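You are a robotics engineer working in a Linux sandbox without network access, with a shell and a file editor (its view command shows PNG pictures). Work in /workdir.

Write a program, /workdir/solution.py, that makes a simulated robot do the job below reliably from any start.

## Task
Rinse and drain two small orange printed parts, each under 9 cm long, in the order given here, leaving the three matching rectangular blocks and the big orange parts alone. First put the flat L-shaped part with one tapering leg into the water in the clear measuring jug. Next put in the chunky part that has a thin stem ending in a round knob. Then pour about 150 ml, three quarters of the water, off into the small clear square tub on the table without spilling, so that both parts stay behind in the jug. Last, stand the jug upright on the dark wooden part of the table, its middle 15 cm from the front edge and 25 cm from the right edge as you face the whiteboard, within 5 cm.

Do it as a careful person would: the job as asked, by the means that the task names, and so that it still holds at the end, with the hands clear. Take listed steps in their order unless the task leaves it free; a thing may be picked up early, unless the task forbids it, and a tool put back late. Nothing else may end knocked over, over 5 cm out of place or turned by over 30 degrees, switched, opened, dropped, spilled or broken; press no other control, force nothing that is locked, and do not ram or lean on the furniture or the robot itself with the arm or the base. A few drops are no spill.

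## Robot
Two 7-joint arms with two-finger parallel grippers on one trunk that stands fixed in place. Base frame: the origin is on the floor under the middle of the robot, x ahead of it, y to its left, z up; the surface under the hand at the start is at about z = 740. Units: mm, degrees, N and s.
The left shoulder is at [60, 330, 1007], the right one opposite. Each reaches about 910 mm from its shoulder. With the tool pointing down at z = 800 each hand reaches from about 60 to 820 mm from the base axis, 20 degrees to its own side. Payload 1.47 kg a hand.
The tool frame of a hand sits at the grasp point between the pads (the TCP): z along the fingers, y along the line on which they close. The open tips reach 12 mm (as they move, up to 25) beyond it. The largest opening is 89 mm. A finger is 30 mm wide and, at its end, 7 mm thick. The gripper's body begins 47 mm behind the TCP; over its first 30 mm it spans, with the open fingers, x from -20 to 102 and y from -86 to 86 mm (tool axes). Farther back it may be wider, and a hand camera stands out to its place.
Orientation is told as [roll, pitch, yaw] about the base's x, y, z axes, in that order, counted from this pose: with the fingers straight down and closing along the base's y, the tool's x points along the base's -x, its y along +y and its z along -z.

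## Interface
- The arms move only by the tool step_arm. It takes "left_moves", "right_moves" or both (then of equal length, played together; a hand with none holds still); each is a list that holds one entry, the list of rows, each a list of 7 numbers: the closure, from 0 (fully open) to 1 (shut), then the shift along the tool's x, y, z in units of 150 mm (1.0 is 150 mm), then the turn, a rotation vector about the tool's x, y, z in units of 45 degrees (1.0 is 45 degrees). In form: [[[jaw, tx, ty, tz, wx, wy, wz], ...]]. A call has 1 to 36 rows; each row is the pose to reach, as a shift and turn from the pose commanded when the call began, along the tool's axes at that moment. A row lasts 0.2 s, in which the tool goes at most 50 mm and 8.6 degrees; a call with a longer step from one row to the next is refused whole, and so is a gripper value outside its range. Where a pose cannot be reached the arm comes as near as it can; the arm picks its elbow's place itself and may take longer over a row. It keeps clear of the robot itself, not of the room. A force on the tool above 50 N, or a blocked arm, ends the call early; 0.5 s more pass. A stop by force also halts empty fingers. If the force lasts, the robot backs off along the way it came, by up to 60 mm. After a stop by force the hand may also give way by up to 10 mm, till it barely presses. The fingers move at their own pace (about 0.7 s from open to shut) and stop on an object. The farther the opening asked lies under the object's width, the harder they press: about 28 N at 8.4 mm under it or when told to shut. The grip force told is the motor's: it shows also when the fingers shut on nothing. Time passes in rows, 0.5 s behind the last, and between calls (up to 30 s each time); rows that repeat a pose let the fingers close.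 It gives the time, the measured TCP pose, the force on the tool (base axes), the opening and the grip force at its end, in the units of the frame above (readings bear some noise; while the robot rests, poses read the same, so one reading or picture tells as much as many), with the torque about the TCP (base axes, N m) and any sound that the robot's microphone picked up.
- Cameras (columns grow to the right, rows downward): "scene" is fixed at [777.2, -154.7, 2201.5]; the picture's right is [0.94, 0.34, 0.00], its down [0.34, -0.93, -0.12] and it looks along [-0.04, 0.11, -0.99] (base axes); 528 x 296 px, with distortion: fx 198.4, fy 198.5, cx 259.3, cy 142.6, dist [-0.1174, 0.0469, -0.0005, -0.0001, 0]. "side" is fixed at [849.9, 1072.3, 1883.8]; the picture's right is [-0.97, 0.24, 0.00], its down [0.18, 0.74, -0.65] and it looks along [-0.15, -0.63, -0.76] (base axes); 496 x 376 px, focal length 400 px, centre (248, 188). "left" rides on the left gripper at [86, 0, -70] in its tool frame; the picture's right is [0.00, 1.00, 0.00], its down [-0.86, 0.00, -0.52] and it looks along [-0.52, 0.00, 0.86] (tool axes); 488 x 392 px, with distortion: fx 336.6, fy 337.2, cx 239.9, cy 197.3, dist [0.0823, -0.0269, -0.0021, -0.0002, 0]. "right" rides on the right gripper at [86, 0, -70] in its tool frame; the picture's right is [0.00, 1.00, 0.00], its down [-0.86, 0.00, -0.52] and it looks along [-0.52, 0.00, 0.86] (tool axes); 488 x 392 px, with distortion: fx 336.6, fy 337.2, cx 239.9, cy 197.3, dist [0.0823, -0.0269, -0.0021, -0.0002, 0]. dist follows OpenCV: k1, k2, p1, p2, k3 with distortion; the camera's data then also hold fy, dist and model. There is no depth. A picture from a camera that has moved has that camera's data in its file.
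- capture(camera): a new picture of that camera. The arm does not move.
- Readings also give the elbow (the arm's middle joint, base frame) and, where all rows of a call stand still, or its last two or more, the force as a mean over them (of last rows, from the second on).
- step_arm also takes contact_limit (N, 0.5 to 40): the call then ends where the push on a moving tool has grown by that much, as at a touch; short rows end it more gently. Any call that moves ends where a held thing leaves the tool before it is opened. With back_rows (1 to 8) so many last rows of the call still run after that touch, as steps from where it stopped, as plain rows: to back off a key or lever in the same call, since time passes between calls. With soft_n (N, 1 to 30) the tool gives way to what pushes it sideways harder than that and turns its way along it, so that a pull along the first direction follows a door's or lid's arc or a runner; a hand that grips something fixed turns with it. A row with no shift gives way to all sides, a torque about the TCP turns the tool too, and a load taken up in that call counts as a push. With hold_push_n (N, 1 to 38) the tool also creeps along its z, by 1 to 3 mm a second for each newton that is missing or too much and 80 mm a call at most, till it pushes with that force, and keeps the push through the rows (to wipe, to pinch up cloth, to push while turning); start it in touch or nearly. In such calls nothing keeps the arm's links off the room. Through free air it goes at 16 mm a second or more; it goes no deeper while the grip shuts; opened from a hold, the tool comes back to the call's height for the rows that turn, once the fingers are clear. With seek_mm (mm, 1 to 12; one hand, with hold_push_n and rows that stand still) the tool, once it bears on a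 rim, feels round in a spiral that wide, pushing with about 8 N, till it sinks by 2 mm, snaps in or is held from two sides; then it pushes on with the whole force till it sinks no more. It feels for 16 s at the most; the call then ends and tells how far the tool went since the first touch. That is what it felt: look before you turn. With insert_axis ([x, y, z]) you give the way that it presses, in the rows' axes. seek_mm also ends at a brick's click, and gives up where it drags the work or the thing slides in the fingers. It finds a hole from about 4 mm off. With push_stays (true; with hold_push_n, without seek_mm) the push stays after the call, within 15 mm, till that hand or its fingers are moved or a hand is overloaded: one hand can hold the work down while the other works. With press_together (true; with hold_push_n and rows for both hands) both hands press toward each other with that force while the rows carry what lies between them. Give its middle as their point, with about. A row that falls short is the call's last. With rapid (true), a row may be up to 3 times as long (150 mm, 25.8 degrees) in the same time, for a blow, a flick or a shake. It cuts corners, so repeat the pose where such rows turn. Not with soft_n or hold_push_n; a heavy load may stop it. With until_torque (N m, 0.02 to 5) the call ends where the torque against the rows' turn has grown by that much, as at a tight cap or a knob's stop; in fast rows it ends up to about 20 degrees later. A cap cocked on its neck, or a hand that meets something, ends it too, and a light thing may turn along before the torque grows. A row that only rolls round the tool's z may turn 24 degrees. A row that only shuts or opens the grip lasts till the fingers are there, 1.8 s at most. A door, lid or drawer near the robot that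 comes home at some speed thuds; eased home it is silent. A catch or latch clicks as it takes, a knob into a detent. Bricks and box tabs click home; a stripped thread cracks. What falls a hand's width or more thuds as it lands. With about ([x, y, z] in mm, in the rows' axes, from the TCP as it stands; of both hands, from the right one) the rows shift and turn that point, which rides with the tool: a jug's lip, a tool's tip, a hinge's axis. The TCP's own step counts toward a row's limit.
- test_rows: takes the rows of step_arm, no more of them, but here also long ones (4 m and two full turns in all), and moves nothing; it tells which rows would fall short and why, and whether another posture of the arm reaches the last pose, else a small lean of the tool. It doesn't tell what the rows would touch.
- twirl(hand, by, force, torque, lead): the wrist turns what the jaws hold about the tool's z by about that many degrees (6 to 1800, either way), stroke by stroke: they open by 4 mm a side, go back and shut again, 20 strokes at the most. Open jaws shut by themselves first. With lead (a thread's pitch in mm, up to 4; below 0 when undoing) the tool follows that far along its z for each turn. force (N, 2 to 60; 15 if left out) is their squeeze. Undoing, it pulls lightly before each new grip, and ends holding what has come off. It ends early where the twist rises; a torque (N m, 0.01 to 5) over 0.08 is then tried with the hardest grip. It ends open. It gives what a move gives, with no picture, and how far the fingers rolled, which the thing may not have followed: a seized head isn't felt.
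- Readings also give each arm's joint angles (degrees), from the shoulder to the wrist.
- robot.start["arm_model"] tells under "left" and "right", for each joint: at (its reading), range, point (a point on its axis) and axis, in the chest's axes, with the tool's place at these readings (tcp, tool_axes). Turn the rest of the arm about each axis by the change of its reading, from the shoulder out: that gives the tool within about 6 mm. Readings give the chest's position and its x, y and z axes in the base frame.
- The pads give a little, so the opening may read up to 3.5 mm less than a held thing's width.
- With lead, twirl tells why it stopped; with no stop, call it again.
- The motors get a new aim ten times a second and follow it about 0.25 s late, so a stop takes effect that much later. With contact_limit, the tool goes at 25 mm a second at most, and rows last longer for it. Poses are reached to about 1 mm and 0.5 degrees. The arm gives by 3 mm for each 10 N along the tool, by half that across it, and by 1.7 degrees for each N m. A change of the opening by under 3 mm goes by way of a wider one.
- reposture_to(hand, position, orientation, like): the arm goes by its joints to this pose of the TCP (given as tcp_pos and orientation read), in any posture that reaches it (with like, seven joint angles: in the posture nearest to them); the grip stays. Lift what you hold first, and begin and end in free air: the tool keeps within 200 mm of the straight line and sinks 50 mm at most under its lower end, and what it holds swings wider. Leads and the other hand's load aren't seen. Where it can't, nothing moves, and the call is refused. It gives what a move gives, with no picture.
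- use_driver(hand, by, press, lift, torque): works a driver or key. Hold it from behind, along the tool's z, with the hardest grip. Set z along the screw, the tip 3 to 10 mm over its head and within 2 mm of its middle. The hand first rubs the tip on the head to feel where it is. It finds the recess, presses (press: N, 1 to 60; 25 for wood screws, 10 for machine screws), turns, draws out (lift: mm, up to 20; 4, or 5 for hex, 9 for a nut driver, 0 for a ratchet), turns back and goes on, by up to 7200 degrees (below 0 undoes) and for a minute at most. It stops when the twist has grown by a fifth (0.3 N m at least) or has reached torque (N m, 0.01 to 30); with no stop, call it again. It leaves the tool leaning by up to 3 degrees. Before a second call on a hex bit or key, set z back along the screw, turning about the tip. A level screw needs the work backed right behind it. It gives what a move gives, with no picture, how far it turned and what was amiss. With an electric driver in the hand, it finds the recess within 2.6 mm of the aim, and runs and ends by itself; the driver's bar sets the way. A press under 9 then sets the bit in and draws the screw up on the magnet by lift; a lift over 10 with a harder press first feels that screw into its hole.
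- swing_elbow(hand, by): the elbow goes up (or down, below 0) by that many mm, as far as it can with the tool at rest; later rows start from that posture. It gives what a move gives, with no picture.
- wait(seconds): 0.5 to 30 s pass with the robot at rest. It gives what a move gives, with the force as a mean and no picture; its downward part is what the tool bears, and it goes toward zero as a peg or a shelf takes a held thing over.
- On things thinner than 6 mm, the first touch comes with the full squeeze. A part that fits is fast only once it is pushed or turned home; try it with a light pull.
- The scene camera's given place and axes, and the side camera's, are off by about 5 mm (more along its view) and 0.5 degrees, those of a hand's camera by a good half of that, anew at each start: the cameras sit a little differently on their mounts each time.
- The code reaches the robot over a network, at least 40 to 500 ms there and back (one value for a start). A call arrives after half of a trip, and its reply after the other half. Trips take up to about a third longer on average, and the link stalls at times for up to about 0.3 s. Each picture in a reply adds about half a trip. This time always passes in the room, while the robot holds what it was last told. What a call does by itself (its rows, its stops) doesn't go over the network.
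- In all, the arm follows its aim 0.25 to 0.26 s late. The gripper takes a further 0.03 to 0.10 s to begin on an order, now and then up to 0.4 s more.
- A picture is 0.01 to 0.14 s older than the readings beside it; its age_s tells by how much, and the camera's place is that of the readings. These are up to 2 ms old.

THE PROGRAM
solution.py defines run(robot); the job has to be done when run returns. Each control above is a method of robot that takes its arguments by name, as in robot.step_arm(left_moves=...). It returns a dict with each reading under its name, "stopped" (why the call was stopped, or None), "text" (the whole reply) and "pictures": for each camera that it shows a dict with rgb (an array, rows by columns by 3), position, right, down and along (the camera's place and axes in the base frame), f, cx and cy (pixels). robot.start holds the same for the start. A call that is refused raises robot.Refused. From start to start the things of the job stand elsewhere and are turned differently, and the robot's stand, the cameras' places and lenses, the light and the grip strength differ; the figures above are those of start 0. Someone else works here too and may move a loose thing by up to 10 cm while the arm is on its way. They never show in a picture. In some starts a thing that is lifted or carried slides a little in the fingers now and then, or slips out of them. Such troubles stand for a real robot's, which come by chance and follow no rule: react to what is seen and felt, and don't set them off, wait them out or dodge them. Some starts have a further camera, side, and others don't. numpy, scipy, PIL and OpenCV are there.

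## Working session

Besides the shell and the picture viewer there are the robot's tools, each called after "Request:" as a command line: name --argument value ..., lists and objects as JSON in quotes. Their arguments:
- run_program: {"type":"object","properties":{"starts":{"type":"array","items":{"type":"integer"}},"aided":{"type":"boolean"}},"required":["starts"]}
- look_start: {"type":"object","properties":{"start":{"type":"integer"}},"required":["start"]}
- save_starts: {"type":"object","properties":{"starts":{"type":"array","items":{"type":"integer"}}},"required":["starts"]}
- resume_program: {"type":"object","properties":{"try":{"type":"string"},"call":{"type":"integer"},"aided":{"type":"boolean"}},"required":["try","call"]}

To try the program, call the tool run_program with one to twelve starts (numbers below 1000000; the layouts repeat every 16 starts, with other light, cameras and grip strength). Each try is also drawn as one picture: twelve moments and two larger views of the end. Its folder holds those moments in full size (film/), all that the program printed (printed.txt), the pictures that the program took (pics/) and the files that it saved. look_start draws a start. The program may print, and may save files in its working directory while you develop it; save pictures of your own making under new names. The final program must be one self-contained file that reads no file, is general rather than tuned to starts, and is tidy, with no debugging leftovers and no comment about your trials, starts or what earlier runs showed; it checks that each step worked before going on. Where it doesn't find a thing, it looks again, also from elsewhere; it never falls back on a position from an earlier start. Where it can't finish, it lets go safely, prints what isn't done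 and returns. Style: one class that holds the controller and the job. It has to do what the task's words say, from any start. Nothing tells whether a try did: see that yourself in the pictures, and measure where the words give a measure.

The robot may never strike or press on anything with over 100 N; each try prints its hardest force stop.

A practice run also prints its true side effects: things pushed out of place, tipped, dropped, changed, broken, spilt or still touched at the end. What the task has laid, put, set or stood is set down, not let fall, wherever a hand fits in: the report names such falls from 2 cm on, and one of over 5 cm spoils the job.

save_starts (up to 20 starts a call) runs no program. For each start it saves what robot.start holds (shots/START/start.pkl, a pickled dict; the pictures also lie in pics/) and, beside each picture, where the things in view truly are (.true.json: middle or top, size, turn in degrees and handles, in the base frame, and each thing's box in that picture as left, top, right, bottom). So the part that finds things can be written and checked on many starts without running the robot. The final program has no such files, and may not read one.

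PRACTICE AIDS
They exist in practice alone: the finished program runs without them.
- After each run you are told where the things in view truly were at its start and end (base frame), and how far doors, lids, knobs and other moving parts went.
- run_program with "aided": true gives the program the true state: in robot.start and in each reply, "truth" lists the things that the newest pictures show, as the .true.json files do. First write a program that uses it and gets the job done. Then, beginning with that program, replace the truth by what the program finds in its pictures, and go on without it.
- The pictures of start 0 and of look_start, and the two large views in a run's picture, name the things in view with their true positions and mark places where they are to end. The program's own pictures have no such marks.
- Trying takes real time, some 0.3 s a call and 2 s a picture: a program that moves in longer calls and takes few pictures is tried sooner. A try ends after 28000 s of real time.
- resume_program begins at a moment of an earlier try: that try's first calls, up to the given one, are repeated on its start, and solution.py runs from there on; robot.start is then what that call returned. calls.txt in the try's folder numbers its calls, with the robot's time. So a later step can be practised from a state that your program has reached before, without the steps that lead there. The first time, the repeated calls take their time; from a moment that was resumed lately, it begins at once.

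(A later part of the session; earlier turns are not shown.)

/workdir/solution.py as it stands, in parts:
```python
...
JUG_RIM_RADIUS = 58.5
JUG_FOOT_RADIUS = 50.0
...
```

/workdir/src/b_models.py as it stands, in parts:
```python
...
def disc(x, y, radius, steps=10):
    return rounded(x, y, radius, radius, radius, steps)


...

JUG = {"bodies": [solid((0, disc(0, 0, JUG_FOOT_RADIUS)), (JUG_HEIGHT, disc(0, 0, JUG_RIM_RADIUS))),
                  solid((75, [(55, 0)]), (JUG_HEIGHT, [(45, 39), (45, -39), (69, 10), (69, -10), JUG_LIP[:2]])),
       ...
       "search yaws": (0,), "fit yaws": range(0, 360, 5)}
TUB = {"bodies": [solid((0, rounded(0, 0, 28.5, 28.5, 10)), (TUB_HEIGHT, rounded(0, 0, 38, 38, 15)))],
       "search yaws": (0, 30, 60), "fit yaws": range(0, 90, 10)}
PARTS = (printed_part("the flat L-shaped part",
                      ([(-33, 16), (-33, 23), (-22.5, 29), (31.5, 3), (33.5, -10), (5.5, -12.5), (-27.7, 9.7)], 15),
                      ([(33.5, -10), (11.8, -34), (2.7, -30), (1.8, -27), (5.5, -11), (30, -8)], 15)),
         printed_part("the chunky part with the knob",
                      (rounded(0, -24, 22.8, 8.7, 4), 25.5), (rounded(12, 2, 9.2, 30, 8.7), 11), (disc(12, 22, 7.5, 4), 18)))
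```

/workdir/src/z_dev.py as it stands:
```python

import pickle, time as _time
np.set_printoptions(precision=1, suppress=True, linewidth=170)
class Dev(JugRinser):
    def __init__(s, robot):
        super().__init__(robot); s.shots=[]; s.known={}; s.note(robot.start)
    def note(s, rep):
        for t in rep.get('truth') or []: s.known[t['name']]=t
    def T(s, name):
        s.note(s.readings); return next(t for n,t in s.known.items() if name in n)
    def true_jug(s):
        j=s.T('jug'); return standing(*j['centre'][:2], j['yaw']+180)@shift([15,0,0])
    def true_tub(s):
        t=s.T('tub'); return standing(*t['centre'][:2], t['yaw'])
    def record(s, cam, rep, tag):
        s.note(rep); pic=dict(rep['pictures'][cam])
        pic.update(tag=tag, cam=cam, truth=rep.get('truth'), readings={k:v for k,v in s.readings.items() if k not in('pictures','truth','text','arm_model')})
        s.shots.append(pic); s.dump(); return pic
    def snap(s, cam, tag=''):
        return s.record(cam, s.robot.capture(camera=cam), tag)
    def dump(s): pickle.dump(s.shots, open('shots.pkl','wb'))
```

```bash
cd /workdir; cat > src/a_head.py <<'E'
"""Rinse two printed parts in a measuring jug, pour most of the water off and stand the jug aside.

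Lengths are in mm, angles in degrees and forces in N. A pose is a 4 x 4 matrix in the base frame.
"""
import itertools

import cv2
import numpy as np
from scipy.optimize import minimize
from scipy.spatial import ConvexHull
from scipy.spatial.transform import Rotation

# The job.
POUR_ML = 150.0
NEWTON_PER_ML = 0.00981
GOAL_FROM_CORNER = (150.0, 250.0, 0.0)

# The room.
TABLE_Z = 740.0
TRAVEL_Z = 1010.0                       # the tool crosses the table at this height or above
TABLE_AREA = ((200, -700), (1000, 800))
UP = np.array([0.0, 0.0, 1.0])

# The hands. Places are in the tool frame.
HANDS = ("left", "right")
ZERO_ORIENTATION = np.diag([-1.0, 1.0, -1.0])
CAMERA_PLACE = np.array([86.0, 0.0, -70.0])
CAMERA_AXES = np.array([[0.0, 1.0, 0.0], [-0.855, 0.0, -0.518], [-0.518, 0.0, 0.855]])
FULL_OPENING = 89.0
HAND_BALLS = np.array([[0, 30, 5, 22], [0, -30, 5, 22], [0, 45, -40, 32], [0, -45, -40, 32], [0, 0, -90, 52],
                       [0, 0, -150, 50], [0, 0, -210, 50], [80, 25, -75, 32], [80, -25, -75, 32]], float)

# Views, as the hand, its camera's place and the place on the table that it looks at.
WOOD_VIEWS = (("left", (520, 170, 1340), (420, 150)), ("right", (520, -130, 1340), (420, -110)),
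              ("left", (520, 420, 1340), (420, 420)), ("right", (520, -380, 1340), (420, -380)))
BENCH_VIEWS = (("left", (520, 340, 1230), (690, 330)), ("right", (540, -180, 1230), (730, -130)),
               ("left", (620, 130, 1280), (760, 100)), ("left", (560, 560, 1280), (720, 600)),
               ("right", (540, -400, 1280), (720, -400)))
CORNER_VIEWS = (("right", (470, -500, 1280), (350, -500)), ("right", (450, -680, 1280), (330, -700)),
                ("right", (520, -330, 1280), (400, -320)))

# The jug, from the middle of its foot, with x toward the spout.
JUG_HEIGHT = 145.0
JUG_LIP = np.array([72.0, 0.0, JUG_HEIGHT])
HANDLE_WIDTH = 21.5
HANDLE_GRIPS = ((25, -77), (15, -73), (0, -69))   # lean and x at which the fingers' edges brace the wall
LIFT = 120.0
CARRY_TILT = 20.0                       # carried a little tipped, the jug twists the grip less
DRY_TILT = 52.0                         # no water leaves the jug yet
FIRST_TILT = 68.0                       # about half of the pour is out
MOST_TILT = 81.0
TUB_HEIGHT = 85.0


def unit(vector):
    vector = np.asarray(vector, float)
    return vector / np.linalg.norm(vector)


def turn(axis, degrees):
    """The pose that only turns, about "x", "y" or "z"."""
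    pose = np.eye(4)
    pose[:3, :3] = Rotation.from_euler(axis, degrees, degrees=True).as_matrix()
    return pose


def shift(vector):
    """The pose that only shifts."""
    pose = np.eye(4)
    pose[:len(vector), 3] = vector
    return pose


def standing(x, y, yaw):
    """The pose of a thing that stands on the table."""
    return shift([x, y, TABLE_Z]) @ turn("z", yaw)


def apply(pose, points):
    return np.asarray(points, float) @ pose[:3, :3].T + pose[:3, 3]


def heading(vector):
    return float(np.degrees(np.arctan2(vector[1], vector[0])))


def wrap(degrees):
    return (degrees + 180.0) % 360.0 - 180.0


def gap(a, b):
    """The distance and the angle between two poses."""
    cosine = (np.trace(a[:3, :3].T @ b[:3, :3]) - 1) / 2
    return float(np.linalg.norm(a[:3, 3] - b[:3, 3])), float(np.degrees(np.arccos(np.clip(cosine, -1, 1))))


def blend(a, b, share):
    """The pose that share of the straight way from a to b."""
    twist = Rotation.from_matrix(a[:3, :3].T @ b[:3, :3]).as_rotvec()
    pose = shift(a[:3, 3] + share * (b[:3, 3] - a[:3, 3]))
    pose[:3, :3] = a[:3, :3] @ Rotation.from_rotvec(share * twist).as_matrix()
    return pose


def around(pose, reach):
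    """The corners of a square of the table round a pose."""
    return pose[:2, 3] - reach, pose[:2, 3] + reach


def tool_pose(place, azimuth, lean=0.0):
    """Fingers down, then leaned toward the azimuth, with the hand camera on that side."""
    return shift(place) @ turn("z", azimuth) @ turn("y", -lean) @ turn("x", 180)


def viewing_pose(eye, target, azimuth):
    """The tool pose whose camera looks from eye at target, the picture's top toward the azimuth."""
    along = unit(np.subtract(target, eye))
    right = unit(np.cross(along, turn("z", azimuth)[:3, 0]))
    pose = np.eye(4)
    pose[:3, :3] = Rotation.from_matrix(np.column_stack([right, np.cross(along, right), along]) @ CAMERA_AXES).as_matrix()
    pose[:3, 3] = eye - pose[:3, :3] @ CAMERA_PLACE
    return pose


def pouring_pose(tub, azimuth, tilt):
    """The jug tipped toward the azimuth, its lip over the tub and as low as its wall allows."""
    height = np.interp(tilt, [20, 35, 45, 55, 62, 75], [155, 90, 60, 42, 33, 28])
    over = shift(tub[:3, 3] + UP * (TUB_HEIGHT + height)) @ turn("z", azimuth)
    return over @ shift([-8, 0, 0]) @ turn("y", tilt) @ shift(-JUG_LIP)


def carrying_path(start, end, swing, steps=8):
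    """Jug poses from start to end, turning by swing about the vertical."""
    unturned = shift(end[:3, 3]) @ turn("z", -swing) @ shift(-end[:3, 3]) @ end
    path = []
    for share in np.linspace(0, 1, steps + 1):
        pose = blend(start, unturned, share)
        pose[:3, :3] = turn("z", share * swing)[:3, :3] @ pose[:3, :3]
        path.append(pose)
    return path


E
python3 - <<'E'
s=open('/workdir/src/b_models.py').read()
s=s.replace('disc(0, 0, JUG_FOOT_RADIUS)','disc(0, 0, 50)').replace('disc(0, 0, JUG_RIM_RADIUS)','disc(0, 0, 60)')
s=s.replace('JUG = {"bodies"','JUG = {"name": "the jug",\n       "bodies"').replace('TUB = {"bodies"','TUB = {"name": "the tub",\n       "bodies"')
a=s.index('JUG = {')
s=s[:a]+'''def pinches(points):
    """Firm pinches of a part that lies on z = 0 round the origin, as cost, tool pose, width and opening."""
    found = []
    for azimuth, lean in itertools.product(range(0, 360, 3), (0, 20, 40, 55)):
        over = tool_pose(UP * (3.5 + 15 * np.sin(np.radians(lean))), azimuth, lean)
        for offset in range(-32, 33, 4):
            tips = shift(offset * unit([*over[:2, 0], 0])) @ over
            local = (points - tips[:3, 3]) @ tips[:3, :3]
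            local = local[local[:, 2] < -1.5]
            between, beside = local[np.abs(local[:, 0]) < 13], local[np.abs(local[:, 0]) < 20, 1]
            if len(between) < 40 or np.ptp(beside) > 72:
                continue
            low, high = between[:, 1].min(), between[:, 1].max()
            first, second = between[between[:, 1] < low + 1.3, ::2], between[between[:, 1] > high - 1.3, ::2]
            facing = np.minimum(first.max(0), second.max(0)) - np.maximum(first.min(0), second.min(0))
            if facing.min() < 2:
                continue
            cost = (0.6 * max(0, 1 - facing.prod() / 200) + abs(offset) / 70 + (lean / 65) ** 2 / 2
                    + 0.08 * max(0, np.ptp(beside) - (high - low) - 2))
            reach = np.sqrt(55 ** 2 - ((high - low) / 2 - 9) ** 2) - 30
            opening = min(FULL_OPENING, np.ptp(beside) + 22)
            found.append((cost, tips @ shift([0, (low + high) / 2, -reach]), high - low, opening))
    distinct = []
    for pinch in sorted(found, key=lambda pinch: pinch[0]):
        if pinch[0] < 1.4 and all(d > 14 or angle > 12 for d, angle in (gap(pinch[1], kept[1]) for kept in distinct)):
            distinct.append(pinch)
    return distinct


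'''+s[a:]
open('/workdir/src/b_models.py','w').write(s)
E
cat > t8.py <<'E'
import time
for f in('a_head','b_cam','b_models','b_see'): exec(open(f'src/{f}.py').read())
np.set_printoptions(precision=0,suppress=True,linewidth=170)
for P in PARTS:
  for n,r in enumerate(P['rests']):
    t=time.time(); G=pinches(apply(r,P['skin'])); print(P['name'],n,len(G),'%.1fs'%(time.time()-t),'best %.2f'%G[0][0])
    if n==0:
      for c,p,w,o in G[:26]: print('  %.2f'%c,p[:3,3],'az %.0f lean %.0f w %.1f o %.0f'%(heading(p[:3,0]),np.degrees(np.arccos(-p[2,2])),w,o))
E
python3 t8.py
```

```text
the flat L-shaped part 0 84 2.6s best 0.41
  0.41 [-9.  8. 28.] az 150 lean 0 w 24.1 o 48
  0.41 [-9.  8. 28.] az -30 lean 0 w 24.1 o 48
  0.46 [ 12. -12.  31.] az 156 lean 20 w 42.7 o 65
  0.47 [-5.  6. 32.] az 150 lean 20 w 24.0 o 47
  0.48 [-9. -0. 26.] az 45 lean 20 w 71.8 o 89
  0.50 [-5.  4. 22.] az 48 lean 0 w 71.5 o 89
  0.50 [-5.  4. 22.] az -132 lean 0 w 71.5 o 89
  0.50 [-13.  11.  32.] az -30 lean 20 w 24.5 o 47
  0.51 [ 5. -9. 27.] az 156 lean 0 w 42.7 o 65
  0.51 [ 5. -9. 27.] az -24 lean nan w 42.7 o 65
  0.55 [-6. -1. 26.] az 30 lean 20 w 71.7 o 89
  0.58 [ 11. -12.  31.] az 144 lean 20 w 43.6 o 66
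  0.59 [ 15. -14.  31.] az 156 lean 40 w 42.5 o 64
  0.60 [ 2.  7. 26.] az -141 lean 20 w 71.3 o 89
  0.62 [12. -7. 31.] az 120 lean 20 w 39.1 o 63
  0.63 [-12.  -4.  27.] az 45 lean 40 w 72.0 o 89
  0.64 [ 5. -7. 27.] az 144 lean 0 w 43.3 o 66
  0.65 [  8. -11.  31.] az -24 lean 20 w 42.5 o 65
  0.65 [ 5. -7. 27.] az -39 lean 0 w 43.8 o 66
  0.67 [-23.  16.  28.] az 150 lean 0 w 21.9 o 45
  0.67 [-23.  16.  28.] az -30 lean 0 w 21.9 o 45
  0.67 [ 15. -16.  32.] az 108 lean 40 w 35.7 o 60
  0.68 [-11.  -4.  27.] az 30 lean 40 w 71.8 o 89
  0.70 [ 19. -16.  27.] az 153 lean 0 w 42.5 o 64
  0.70 [ 19. -16.  27.] az -27 lean 0 w 42.5 o 64
  0.71 [-11.  -3.  26.] az -132 lean 20 w 71.5 o 89
the flat L-shaped part 1 61 1.5s best 0.00
the flat L-shaped part 2 73 1.6s best 0.00
the flat L-shaped part 3 47 1.2s best 0.00
the flat L-shaped part 4 85 1.6s best 0.41
the chunky part with the knob 0 158 3.6s best 0.05
  0.05 [-4. -7. 30.] az 84 lean 20 w 46.3 o 68
  0.05 [-5. -9. 30.] az 96 lean 20 w 46.3 o 68
  0.06 [-5. -4. 27.] az 93 lean 0 w 46.0 o 68
  0.06 [-5. -4. 27.] az -87 lean 0 w 46.0 o 68
  0.16 [-5. -0. 30.] az -90 lean 20 w 45.6 o 68
  0.19 [ -5. -14.  31.] az 75 lean 40 w 46.5 o 68
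  0.19 [ -5. -15.  31.] az 87 lean 40 w 46.0 o 68
  0.19 [ -5. -16.  31.] az 99 lean 40 w 46.5 o 69
  0.23 [ -5. -11.  30.] az 72 lean 20 w 46.5 o 68
  0.25 [-20. -13.  32.] az 0 lean 40 w 17.4 o 39
  0.28 [ -6. -23.  30.] az 84 lean 20 w 46.3 o 68
  0.28 [-5. -9. 30.] az -78 lean 20 w 47.0 o 71
  0.28 [-4. -7. 27.] az -99 lean 0 w 46.5 o 69
  0.29 [ -5. -20.  27.] az 87 lean 0 w 46.0 o 68
  0.29 [-3. -4. 30.] az -102 lean 20 w 46.6 o 69
  0.32 [ -4. -24.  30.] az 96 lean 20 w 46.3 o 68
  0.32 [ -5. -20.  27.] az -87 lean 0 w 46.0 o 68
  0.33 [-29. -13.  32.] az 0 lean 20 w 17.4 o 39
  0.34 [-24. -13.  28.] az 0 lean 0 w 17.4 o 39
  0.34 [-24. -13.  28.] az 180 lean 0 w 17.4 o 39
  0.35 [-3. -3. 27.] az 78 lean 0 w 46.6 o 69
  0.36 [-20. -13.  30.] az 3 lean 55 w 18.9 o 41
  0.36 [ -6. -18.  29.] az 78 lean 55 w 46.6 o 69
  0.36 [ -5. -19.  29.] az 93 lean 55 w 46.0 o 68
  0.36 [ -2. -21.  29.] az 108 lean 55 w 47.3 o 69
  0.36 [-5.  3. 31.] az -90 lean 40 w 45.6 o 68
the chunky part with the knob 1 135 3.9s best 0.00
the chunky part with the knob 2 46 1.6s best 0.00
the chunky part with the knob 3 119 2.2s best 0.00
the chunky part with the knob 4 127 2.9s best 0.03/workdir/t8.py:8: RuntimeWarning: invalid value encountered in arccos
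  for c,p,w,o in G[:26]: print('  %.2f'%c,p[:3,3],'az %.0f lean %.0f w %.1f o %.0f'%(heading(p[:3,0]),np.degrees(np.arccos(-p[2,2])),w,o))
```

```bash
cd /workdir && ls -la . src runs 2>/dev/null | head -120 && cat build.sh && cat src/a_head.py src/b_cam.py
```

```text
.:
total 188
drwxr-xr-x  9 agent agent  4096 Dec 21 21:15 .
drwxr-xr-x 22 root  root   4096 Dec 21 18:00 ..
drwxr-xr-x  2 agent agent  4096 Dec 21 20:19 __pycache__
-rw-r--r--  1 agent agent  2996 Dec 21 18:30 base.py
-rw-r--r--  1 agent agent  1488 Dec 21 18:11 base2.py
-rwxr-xr-x  1 agent agent   188 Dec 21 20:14 build.sh
-rw-r--r--  1 agent agent  1264 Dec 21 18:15 cam.py
-rw-r--r--  1 agent agent  1245 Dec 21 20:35 data.py
-rw-r--r--  1 agent agent  1445 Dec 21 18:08 ex1.py
-rw-r--r--  1 agent agent   474 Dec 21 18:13 ex2.py
-rw-r--r--  1 agent agent  3587 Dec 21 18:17 ex3.py
-rw-r--r--  1 agent agent  2639 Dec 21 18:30 ex4.py
-rw-r--r--  1 agent agent  1173 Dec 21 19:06 ex5.py
-rw-r--r--  1 agent agent  1152 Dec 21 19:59 ex6.py
-rw-r--r--  1 agent agent  2116 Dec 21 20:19 ex7.py
-rw-r--r--  1 agent agent  2041 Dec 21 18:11 kin.py
-rw-r--r--  1 agent agent  1123 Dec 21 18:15 lib.py
-rw-r--r--  1 agent agent   826 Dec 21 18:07 mont.py
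-rw-r--r--  1 agent agent   978 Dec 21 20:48 p1.py
-rw-r--r--  1 agent agent   619 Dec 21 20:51 p2.py
-rw-r--r--  1 agent agent   875 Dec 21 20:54 p3.py
-rw-r--r--  1 agent agent  1587 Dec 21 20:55 p4.py
-rw-r--r--  1 agent agent   865 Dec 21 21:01 p5.py
-rw-r--r--  1 agent agent  1152 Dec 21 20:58 p6.py
-rw-r--r--  1 agent agent  1306 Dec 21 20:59 p7.py
-rw-r--r--  1 agent agent   766 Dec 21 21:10 p8.py
drwxr-xr-x  2 agent agent  4096 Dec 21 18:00 pics
drwxr-xr-x 25 agent agent  4096 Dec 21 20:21 runs
drwxr-xr-x 18 agent agent  4096 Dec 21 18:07 shots
-rw-r--r--  1 agent agent   304 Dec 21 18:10 show.py
-rw-r--r--  1 agent agent 22141 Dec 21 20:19 solution.py
drwxr-xr-x  2 agent agent  4096 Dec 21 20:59 src
drwxr-xr-x  3 agent agent  4096 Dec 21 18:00 start0
-rw-r--r--  1 agent agent   631 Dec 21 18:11 t1.py
-rw-r--r--  1 agent agent   178 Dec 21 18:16 t2.py
-rw-r--r--  1 agent agent   367 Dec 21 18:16 t3.py
-rw-r--r--  1 agent agent  1193 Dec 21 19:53 t4.py
-rw-r--r--  1 agent agent   884 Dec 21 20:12 t5.py
-rw-r--r--  1 agent agent   773 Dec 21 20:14 t6.py
-rw-r--r--  1 agent agent   941 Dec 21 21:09 t7.py
-rw-r--r--  1 agent agent   481 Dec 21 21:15 t8.py
drwxr-xr-x  2 agent agent  4096 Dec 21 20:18 v

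runs:
total 100
drwxr-xr-x 25 agent agent 4096 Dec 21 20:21 .
drwxr-xr-x  9 agent agent 4096 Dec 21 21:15 ..
drwxr-xr-x  4 agent agent 4096 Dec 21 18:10 002_start0
drwxr-xr-x  4 agent agent 4096 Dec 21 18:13 003_start0
drwxr-xr-x  4 agent agent 4096 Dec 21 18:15 004_start0
drwxr-xr-x  4 agent agent 4096 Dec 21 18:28 005_start0
drwxr-xr-x  4 agent agent 4096 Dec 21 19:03 006_start0
drwxr-xr-x  4 agent agent 4096 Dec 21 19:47 007_start0
drwxr-xr-x  4 agent agent 4096 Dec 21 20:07 008_start0
drwxr-xr-x  4 agent agent 4096 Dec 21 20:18 009_start1
drwxr-xr-x  4 agent agent 4096 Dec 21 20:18 009_start4
drwxr-xr-x  4 agent agent 4096 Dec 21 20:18 009_start6
drwxr-xr-x  4 agent agent 4096 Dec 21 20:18 009_start8
drwxr-xr-x  4 agent agent 4096 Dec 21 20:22 010_start0
drwxr-xr-x  4 agent agent 4096 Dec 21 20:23 010_start10
drwxr-xr-x  4 agent agent 4096 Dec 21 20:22 010_start11
drwxr-xr-x  4 agent agent 4096 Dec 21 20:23 010_start12
drwxr-xr-x  4 agent agent 4096 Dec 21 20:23 010_start13
drwxr-xr-x  4 agent agent 4096 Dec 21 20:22 010_start14
drwxr-xr-x  4 agent agent 4096 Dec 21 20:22 010_start15
drwxr-xr-x  4 agent agent 4096 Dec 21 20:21 010_start2
drwxr-xr-x  4 agent agent 4096 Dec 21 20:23 010_start3
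drwxr-xr-x  4 agent agent 4096 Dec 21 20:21 010_start5
drwxr-xr-x  4 agent agent 4096 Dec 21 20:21 010_start7
drwxr-xr-x  4 agent agent 4096 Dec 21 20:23 010_start9

src:
total 60
drwxr-xr-x 2 agent agent 4096 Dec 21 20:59 .
drwxr-xr-x 9 agent agent 4096 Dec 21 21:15 ..
-rw-r--r-- 1 agent agent 5346 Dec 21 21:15 a_head.py
-rw-r--r-- 1 agent agent 1222 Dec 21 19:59 b_cam.py
-rw-r--r-- 1 agent agent 5192 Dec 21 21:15 b_models.py
-rw-r--r-- 1 agent agent 8732 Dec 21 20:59 b_see.py
-rw-r--r-- 1 agent agent 6180 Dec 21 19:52 c_motion.py
-rw-r--r-- 1 agent agent 3614 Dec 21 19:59 d_moves.py
-rw-r--r-- 1 agent agent 3320 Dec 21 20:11 f_pourplan.py
-rw-r--r-- 1 agent agent 1050 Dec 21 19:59 z_dev.py
#!/bin/bash
# build.sh extra.py : dev build
cat src/a_head.py src/b_cam.py src/c_motion.py src/d_moves.py src/f_pourplan.py src/z_dev.py $1 > solution.py
python3 -m py_compile solution.py
"""Rinse two printed parts in a measuring jug, pour most of the water off and stand the jug aside.

Lengths are in mm, angles in degrees and forces in N. A pose is a 4 x 4 matrix in the base frame.
"""
import itertools

import cv2
import numpy as np
from scipy.optimize import minimize
from scipy.spatial import ConvexHull
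from scipy.spatial.transform import Rotation

# The job.
POUR_ML = 150.0
NEWTON_PER_ML = 0.00981
GOAL_FROM_CORNER = (150.0, 250.0, 0.0)

# The room.
TABLE_Z = 740.0
TRAVEL_Z = 1010.0                       # the tool crosses the table at this height or above
TABLE_AREA = ((200, -700), (1000, 800))
UP = np.array([0.0, 0.0, 1.0])

# The hands. Places are in the tool frame.
HANDS = ("left", "right")
ZERO_ORIENTATION = np.diag([-1.0, 1.0, -1.0])
CAMERA_PLACE = np.array([86.0, 0.0, -70.0])
CAMERA_AXES = np.array([[0.0, 1.0, 0.0], [-0.855, 0.0, -0.518], [-0.518, 0.0, 0.855]])
FULL_OPENING = 89.0
HAND_BALLS = np.array([[0, 30, 5, 22], [0, -30, 5, 22], [0, 45, -40, 32], [0, -45, -40, 32], [0, 0, -90, 52],
                       [0, 0, -150, 50], [0, 0, -210, 50], [80, 25, -75, 32], [80, -25, -75, 32]], float)

# Views, as the hand, its camera's place and the place on the table that it looks at.
WOOD_VIEWS = (("left", (520, 170, 1340), (420, 150)), ("right", (520, -130, 1340), (420, -110)),
              ("left", (520, 420, 1340), (420, 420)), ("right", (520, -380, 1340), (420, -380)))
BENCH_VIEWS = (("left", (520, 340, 1230), (690, 330)), ("right", (540, -180, 1230), (730, -130)),
               ("left", (620, 130, 1280), (760, 100)), ("left", (560, 560, 1280), (720, 600)),
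               ("right", (540, -400, 1280), (720, -400)))
CORNER_VIEWS = (("right", (470, -500, 1280), (350, -500)), ("right", (450, -680, 1280), (330, -700)),
                ("right", (520, -330, 1280), (400, -320)))

# The jug, from the middle of its foot, with x toward the spout.
JUG_HEIGHT = 145.0
JUG_LIP = np.array([72.0, 0.0, JUG_HEIGHT])
HANDLE_WIDTH = 21.5
HANDLE_GRIPS = ((25, -77), (15, -73), (0, -69))   # lean and x at which the fingers' edges brace the wall
LIFT = 120.0
CARRY_TILT = 20.0                       # carried a little tipped, the jug twists the grip less
DRY_TILT = 52.0                         # no water leaves the jug yet
FIRST_TILT = 68.0                       # about half of the pour is out
MOST_TILT = 81.0
TUB_HEIGHT = 85.0


def unit(vector):
    vector = np.asarray(vector, float)
    return vector / np.linalg.norm(vector)


def turn(axis, degrees):
    """The pose that only turns, about "x", "y" or "z"."""
    pose = np.eye(4)
    pose[:3, :3] = Rotation.from_euler(axis, degrees, degrees=True).as_matrix()
    return pose


def shift(vector):
    """The pose that only shifts."""
    pose = np.eye(4)
    pose[:len(vector), 3] = vector
    return pose


def standing(x, y, yaw):
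    """The pose of a thing that stands on the table."""
    return shift([x, y, TABLE_Z]) @ turn("z", yaw)


def apply(pose, points):
    return np.asarray(points, float) @ pose[:3, :3].T + pose[:3, 3]


def heading(vector):
    return float(np.degrees(np.arctan2(vector[1], vector[0])))


def wrap(degrees):
    return (degrees + 180.0) % 360.0 - 180.0


def gap(a, b):
    """The distance and the angle between two poses."""
    cosine = (np.trace(a[:3, :3].T @ b[:3, :3]) - 1) / 2
    return float(np.linalg.norm(a[:3, 3] - b[:3, 3])), float(np.degrees(np.arccos(np.clip(cosine, -1, 1))))


def blend(a, b, share):
    """The pose that share of the straight way from a to b."""
    twist = Rotation.from_matrix(a[:3, :3].T @ b[:3, :3]).as_rotvec()
    pose = shift(a[:3, 3] + share * (b[:3, 3] - a[:3, 3]))
    pose[:3, :3] = a[:3, :3] @ Rotation.from_rotvec(share * twist).as_matrix()
    return pose


def around(pose, reach):
    """The corners of a square of the table round a pose."""
    return pose[:2, 3] - reach, pose[:2, 3] + reach


def tool_pose(place, azimuth, lean=0.0):
    """Fingers down, then leaned toward the azimuth, with the hand camera on that side."""
    return shift(place) @ turn("z", azimuth) @ turn("y", -lean) @ turn("x", 180)


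def viewing_pose(eye, target, azimuth):
    """The tool pose whose camera looks from eye at target, the picture's top toward the azimuth."""
    along = unit(np.subtract(target, eye))
    right = unit(np.cross(along, turn("z", azimuth)[:3, 0]))
    pose = np.eye(4)
    pose[:3, :3] = Rotation.from_matrix(np.column_stack([right, np.cross(along, right), along]) @ CAMERA_AXES).as_matrix()
    pose[:3, 3] = eye - pose[:3, :3] @ CAMERA_PLACE
    return pose


def pouring_pose(tub, azimuth, tilt):
    """The jug tipped toward the azimuth, its lip over the tub and as low as its wall allows."""
    height = np.interp(tilt, [20, 35, 45, 55, 62, 75], [155, 90, 60, 42, 33, 28])
    over = shift(tub[:3, 3] + UP * (TUB_HEIGHT + height)) @ turn("z", azimuth)
    return over @ shift([-8, 0, 0]) @ turn("y", tilt) @ shift(-JUG_LIP)


def carrying_path(start, end, swing, steps=8):
    """Jug poses from start to end, turning by swing about the vertical."""
    unturned = shift(end[:3, 3]) @ turn("z", -swing) @ shift(-end[:3, 3]) @ end
    path = []
    for share in np.linspace(0, 1, steps + 1):
        pose = blend(start, unturned, share)
        pose[:3, :3] = turn("z", share * swing)[:3, :3] @ pose[:3, :3]
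        path.append(pose)
    return path


def project(picture, points):
    """Pixels of points in the base frame."""
    axes = np.array([picture["right"], picture["down"], picture["along"]])
    local = (np.asarray(points, float) - picture["position"]) @ axes.T
    depth = np.maximum(local[..., 2], 1e-3)
    x, y = np.clip(local[..., 0] / depth, -1.5, 1.5), np.clip(local[..., 1] / depth, -1.2, 1.2)
    k1, k2, p1, p2, k3 = picture.get("dist", np.zeros(5))
    r = x * x + y * y
    radial = 1 + r * (k1 + r * (k2 + r * k3))
    u = x * radial + 2 * p1 * x * y + p2 * (r + 2 * x * x)
    v = y * radial + p1 * (r + 2 * y * y) + 2 * p2 * x * y
    return np.stack([u * picture["f"] + picture["cx"], v * picture.get("fy", picture["f"]) + picture["cy"]], -1)


def on_level(picture, pixel, height):
    """The point at a height that a pixel shows."""
    lens = np.array([[picture["f"], 0, picture["cx"]], [0, picture.get("fy", picture["f"]), picture["cy"]], [0, 0, 1]])
    x, y = cv2.undistortPoints(np.array([[pixel]], float), lens, np.array(picture.get("dist", np.zeros(5))))[0, 0]
    ray = x * np.array(picture["right"]) + y * np.array(picture["down"]) + picture["along"]
    return picture["position"] + ray * (height - picture["position"][2]) / ray[2]
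```

```bash
cd /workdir && cat src/b_models.py src/b_see.py
```

```text
def rounded(x, y, half_x, half_y, radius, steps=4):
    """The outline of a rectangle with round corners."""
    angles = np.radians(np.arange(4)[:, None] * 90 + np.linspace(0, 90, steps))
    signs = np.array([[1, 1], [-1, 1], [-1, -1], [1, -1]])[:, None]
    arcs = radius * np.stack([np.cos(angles), np.sin(angles)], -1)
    return ([x, y] + signs * [half_x - radius, half_y - radius] + arcs).reshape(-1, 2)


def disc(x, y, radius, steps=10):
    return rounded(x, y, radius, radius, radius, steps)


def solid(*levels):
    """The corners of a convex body from pairs of a height and an outline."""
    return np.concatenate([np.column_stack([outline, np.full(len(outline), z)]) for z, outline in levels])


def printed_part(name, *prisms):
    """A part made of prisms, each an outline and a height, about its centre of mass."""
    bodies, skin, masses, centres = [], [], [], []
    for outline, height in prisms:
        outline = np.array(outline, float)
        moments = cv2.moments(outline.astype(np.float32))
        masses.append(moments["m00"] * height)
        centres.append([moments["m10"] / moments["m00"], moments["m01"] / moments["m00"], height / 2])
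        bodies.append(solid((0, outline), (height, outline)))
        ring = np.concatenate([np.linspace(a, b, int(np.linalg.norm(b - a) / 2) + 1, endpoint=False)
                               for a, b in zip(outline, np.roll(outline, -1, 0))])
        skin.append(solid(*((z, ring) for z in np.linspace(0, height, int(height / 4) + 2))))
    centre = np.average(centres, 0, masses)
    bodies = [body - centre for body in bodies]
    return {"name": name, "bodies": bodies, "skin": np.concatenate(skin) - centre,
            "rests": resting_poses(np.concatenate(bodies))}


def resting_poses(corners):
    """The poses in which a body lies firmly on the plane z = 0, the one on its base first."""
    poses = []
    for *down, offset in sorted(ConvexHull(corners).equations.tolist(), key=lambda face: face[2]):
        pose = shift(-offset * UP)
        pose[:3, :3] = Rotation.align_vectors([-UP], [down])[0].as_matrix()
        placed = apply(pose, corners)
        foot = cv2.convexHull(placed[placed[:, 2] < 0.3, :2].astype(np.float32))
        if cv2.pointPolygonTest(foot, (0, 0), True) > 1.5 and all(pose[2, :3] @ known[2, :3] < 0.98 for known in poses):
            poses.append(pose)
    return poses


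def pinches(points):
    """Firm pinches of a part that lies on z = 0 round the origin, as cost, tool pose, width and opening."""
    found = []
    for azimuth, lean in itertools.product(range(0, 360, 3), (0, 20, 40, 55)):
        over = tool_pose(UP * (3.5 + 15 * np.sin(np.radians(lean))), azimuth, lean)
        for offset in range(-32, 33, 4):
            tips = shift(offset * unit([*over[:2, 0], 0])) @ over
            local = (points - tips[:3, 3]) @ tips[:3, :3]
            local = local[local[:, 2] < -1.5]
            between, beside = local[np.abs(local[:, 0]) < 13], local[np.abs(local[:, 0]) < 20, 1]
            if len(between) < 40 or np.ptp(beside) > 72:
                continue
            low, high = between[:, 1].min(), between[:, 1].max()
            first, second = between[between[:, 1] < low + 1.3, ::2], between[between[:, 1] > high - 1.3, ::2]
            facing = np.minimum(first.max(0), second.max(0)) - np.maximum(first.min(0), second.min(0))
            if facing.min() < 2:
                continue
            cost = (0.6 * max(0, 1 - facing.prod() / 200) + abs(offset) / 70 + (lean / 65) ** 2 / 2
                    + 0.08 * max(0, np.ptp(beside) - (high - low) - 2))
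            reach = np.sqrt(55 ** 2 - ((high - low) / 2 - 9) ** 2) - 30
            opening = min(FULL_OPENING, np.ptp(beside) + 22)
            found.append((cost, tips @ shift([0, (low + high) / 2, -reach]), high - low, opening))
    distinct = []
    for pinch in sorted(found, key=lambda pinch: pinch[0]):
        if pinch[0] < 1.4 and all(d > 14 or angle > 12 for d, angle in (gap(pinch[1], kept[1]) for kept in distinct)):
            distinct.append(pinch)
    return distinct


JUG = {"name": "the jug",
       "bodies": [solid((0, disc(0, 0, 50)), (JUG_HEIGHT, disc(0, 0, 60))),
                  solid((75, [(55, 0)]), (JUG_HEIGHT, [(45, 39), (45, -39), (69, 10), (69, -10), JUG_LIP[:2]])),
                  solid((124, rounded(-75, 0, 23, 10.8, 1)), (136, rounded(-71, 0, 19, 10.8, 1))),
                  solid((32, rounded(-92, 0, 4, 8.8, 3)), (124, rounded(-93, 0, 5, 10.8, 3)))],
       "search yaws": (0,), "fit yaws": range(0, 360, 5)}
TUB = {"name": "the tub",
       "bodies": [solid((0, rounded(0, 0, 28.5, 28.5, 10)), (TUB_HEIGHT, rounded(0, 0, 38, 38, 15)))],
       "search yaws": (0, 30, 60), "fit yaws": range(0, 90, 10)}
PARTS = (printed_part("the flat L-shaped part",
                      ([(-33, 16), (-33, 23), (-22.5, 29), (31.5, 3), (33.5, -10), (5.5, -12.5), (-27.7, 9.7)], 15),
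                      ([(33.5, -10), (11.8, -34), (2.7, -30), (1.8, -27), (5.5, -11), (30, -8)], 15)),
         printed_part("the chunky part with the knob",
                      (rounded(0, -24, 22.8, 8.7, 4), 25.5), (rounded(12, 2, 9.2, 30, 8.7), 11), (disc(12, 22, 7.5, 4), 18)))


def sample(image, pixels, outside=0.0):
    """The image's values at an array of pixels."""
    places = pixels.reshape(-1, pixels.shape[-2], 2).astype(np.float32)
    return cv2.remap(image, places, None, cv2.INTER_LINEAR, borderValue=outside).reshape(pixels.shape[:-1])


def flatten(picture, image, pose, half, step):
    """A square of the image laid on the xy plane of a pose, with rows along x and columns along y."""
    span = np.arange(-half, half + step / 2, step)
    x, y = np.meshgrid(span, span, indexing="ij")
    return sample(image, project(picture, apply(pose, np.stack([x, y, 0 * x], -1))))


def log_colours(picture, blur):
    return np.log(cv2.GaussianBlur(picture["rgb"].astype(np.float32), (0, 0), blur) + 6)


def climb(score, sizes):
    """The values near zero at which a score is highest, and that score."""
    simplex = np.vstack([np.zeros(len(sizes)), np.diag(sizes)])
    found = minimize(lambda values: -score(values), simplex[0], method="Nelder-Mead",
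                     options=dict(initial_simplex=simplex, xatol=0.15, fatol=1e-3, maxfev=100 * len(sizes)))
    return found.x, -found.fun


def nudge(pose, values):
    """The pose shifted in x and y and turned about the vertical."""
    return shift(pose[:3, 3] + [values[0], values[1], 0]) @ turn("z", values[2]) @ shift(-pose[:3, 3]) @ pose


def find_corner(picture):
    """The contrast and the pose of the table's front right corner: the floor is redder than the dark wood."""
    colours = log_colours(picture, 1.0)
    redness = colours[..., 0] - colours[..., 2]
    centre = on_level(picture, (picture["cx"], picture["cy"]), TABLE_Z)

    def mean(flat, x0, x1, y0, y1):
        box = cv2.blur(flat, ((y1 - y0) // 2, (x1 - x0) // 2), anchor=(0, 0), borderType=cv2.BORDER_CONSTANT)
        return np.roll(box, (-x0 // 2, -y0 // 2), (0, 1))

    found = []
    for yaw in np.arange(-12, 12.1, 1.0):
        frame = standing(*centre[:2], yaw)
        flat = flatten(picture, redness, frame, 330, 2.0)
        seen = mean(flatten(picture, np.ones_like(redness), frame, 330, 2.0), -24, 160, -20, 34) > 0.99
        side = np.clip(mean(flat, 0, 6, -6, 0) - mean(flat, 0, 6, 0, 6), -0.4, 0.4)
        front = np.clip(mean(flat, -10, 0, 0, 4) - mean(flat, 0, 10, 0, 4), -0.4, 0.4)
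        side, front, beyond = mean(side, 0, 220, 0, 2), mean(front, 0, 2, 4, 34), mean(side, -26, -8, 0, 2)
        contrast = seen * (np.minimum(side, 1.5 * front - np.abs(beyond)) + side)
        cell = np.unravel_index(np.argmax(contrast), contrast.shape)
        found.append((contrast[cell], frame @ shift(2.0 * np.array(cell) - 331)))
    return max(found, key=lambda match: match[0])


def silhouette(picture, bodies, pose, spacing):
    """Points on the outline of joined convex bodies, and the outline's outward normals in the picture."""
    placed = [apply(pose, body) for body in bodies]
    pixels = [project(picture, body).astype(np.float32) for body in placed]
    hulls = [cv2.convexHull(flat, returnPoints=False)[:, 0] for flat in pixels]
    points, normals = [], []
    for n, (body, flat, hull) in enumerate(zip(placed, pixels, hulls)):
        loop = np.r_[hull, hull[0]]
        sides = np.diff(flat[loop], axis=0)
        lengths = np.linalg.norm(sides, axis=1) + 1e-6
        at = np.interp(np.arange(spacing / 2, lengths.sum(), spacing), np.r_[0, np.cumsum(lengths)], np.arange(len(loop)))
        side, share = at.astype(int), at[:, None] % 1
        on_hull = body[loop[side]] * (1 - share) + body[loop[side + 1]] * share
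        outward = sides[side][:, ::-1] * [1, -1] / lengths[side, None]
        probes = project(picture, on_hull) + 1.5 * outward
        free = np.ones(len(at), bool)
        for other in set(range(len(bodies))) - {n}:
            corners = pixels[other][hulls[other]]
            edges, to_probe = np.roll(corners, -1, 0) - corners, probes[:, None] - corners
            free &= (edges[:, 0] * to_probe[..., 1] - edges[:, 1] * to_probe[..., 0]).min(1) < 0
        points.append(on_hull[free])
        normals.append(outward[free])
    return np.concatenate(points), np.concatenate(normals)


def softened(picture, figure, place, blur):
    """The figure blurred by about so many mm at a place, and that blur in pixels."""
    pixels = float(np.clip(blur * picture["f"] / np.linalg.norm(place - picture["position"]), 0.8, 6))
    return cv2.GaussianBlur(figure, (0, 0), pixels), pixels


def edge_support(picture, figure, blur, points, normals):
    """The share of an outline at which the figure is brighter inside than outside."""
    pixels = project(picture, points)
    step = sample(figure, pixels - 1.4 * blur * normals, np.nan) - sample(figure, pixels + 1.4 * blur * normals, np.nan)
    return np.maximum(np.nan_to_num(step / (np.abs(step) + 0.15)), -0.2).mean(-1)


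def fit_outline(picture, figure, bodies, pose, blurs=(3.0, 1.2), moved=nudge, sizes=(1.3, 1.3, 2)):
    """Fits the outline of bodies to the figure. Gives the support and the pose."""
    for blur in blurs:
        soft, pixels = softened(picture, figure, apply(pose, bodies[0].mean(0)), blur)
        values, support = climb(lambda values: edge_support(
            picture, soft, pixels, *silhouette(picture, bodies, moved(pose, values), 2.5 * pixels)), blur * np.array(sizes))
        pose = moved(pose, values)
    return support, pose


def search_outline(picture, figure, bodies, poses, places):
    """Tries each pose round each place of the table. Gives pairs of support and pose, the best first."""
    offsets = np.array([(x, y, 0) for x in range(-22, 23, 4) for y in range(-22, 23, 4)], float)
    found = []
    for place in places:
        soft, pixels = softened(picture, figure, apply(standing(*place, 0), bodies[0].mean(0)), 3.0)
        for pose in standing(*place, 0) @ np.array(poses):
            points, normals = silhouette(picture, bodies, pose, 3 * pixels)
            support = edge_support(picture, soft, pixels, points + offsets[:, None], normals)
            found.append((support.max(), shift(offsets[support.argmax()]) @ pose))
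    return ranked(found)


def ranked(matches):
    return sorted(matches, key=lambda match: -match[0])


def places_in(picture, low, high):
    """A grid of table places between two corners, as far as the picture shows them."""
    places = np.array(list(itertools.product(*(np.arange(a + 24, b + 24, 48) for a, b in zip(low, high)))))
    pixels = project(picture, np.column_stack([places, np.full(len(places), TABLE_Z)]))
    return places[np.all((pixels > -10) & (pixels < np.add(picture["rgb"].shape[1::-1], 10)), 1)]


def paleness(picture):
    """A figure in which clear things stand out from the dark wood."""
    return log_colours(picture, 0.5)[..., 2].copy()


def orange(picture, purity=0.5):
    """A figure that is one on orange plastic and zero elsewhere."""
    red, green, blue = cv2.GaussianBlur(picture["rgb"].astype(np.float32), (0, 0), 0.6).transpose(2, 0, 1)
    return ((red - blue > purity * red + 12) & (green > 0.24 * red) & (green < 0.7 * red)).astype(np.float32)


def find_vessel(picture, vessel, low, high):
    """The best match of an upright vessel between two corners of the table. Gives the support and the pose."""
    figure, bodies = paleness(picture), vessel["bodies"]
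    poses = [turn("z", yaw) for yaw in vessel["search yaws"]]
    fits = [(0.0, None)]
    for _, pose in search_outline(picture, figure, bodies[:1], poses, places_in(picture, low, high))[:2]:
        pose = fit_outline(picture, figure, bodies[:1], pose, (2.5,))[1]
        soft, pixels = softened(picture, figure, pose[:3, 3], 2.5)
        turned = [pose @ turn("z", yaw) for yaw in vessel["fit yaws"]]
        supports = [edge_support(picture, soft, pixels, *silhouette(picture, bodies, p, 2 * pixels)) for p in turned]
        fits.append(fit_outline(picture, figure, bodies, turned[np.argmax(supports)]))
    return ranked(fits)[0]


def find_part(picture, part, rests, low, high):
    """Matches of a part between two corners of the table, as pairs of support and pose, the best first."""
    mask = orange(picture)
    places = [place for place in places_in(picture, low, high)
              if flatten(picture, mask, standing(*place, 0) @ shift(10 * UP), 24, 4).mean() > 0.08]
    poses = [turn("z", yaw) @ rest for rest in rests for yaw in range(0, 360, 12)]
    fits, tried = [], []
    for _, pose in search_outline(picture, 0.3 * mask, part["bodies"], poses, places)[:60]:
        if len(tried) < 4 + len(rests) and all(d > 12 or angle > 30 for d, angle in (gap(pose, p) for p in tried)):
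            tried.append(pose)
            fits.append(fit_outline(picture, 0.3 * mask, part["bodies"], pose, (2.0, 1.0), sizes=(1.3, 1.3, 3)))
    return ranked(fits)
```

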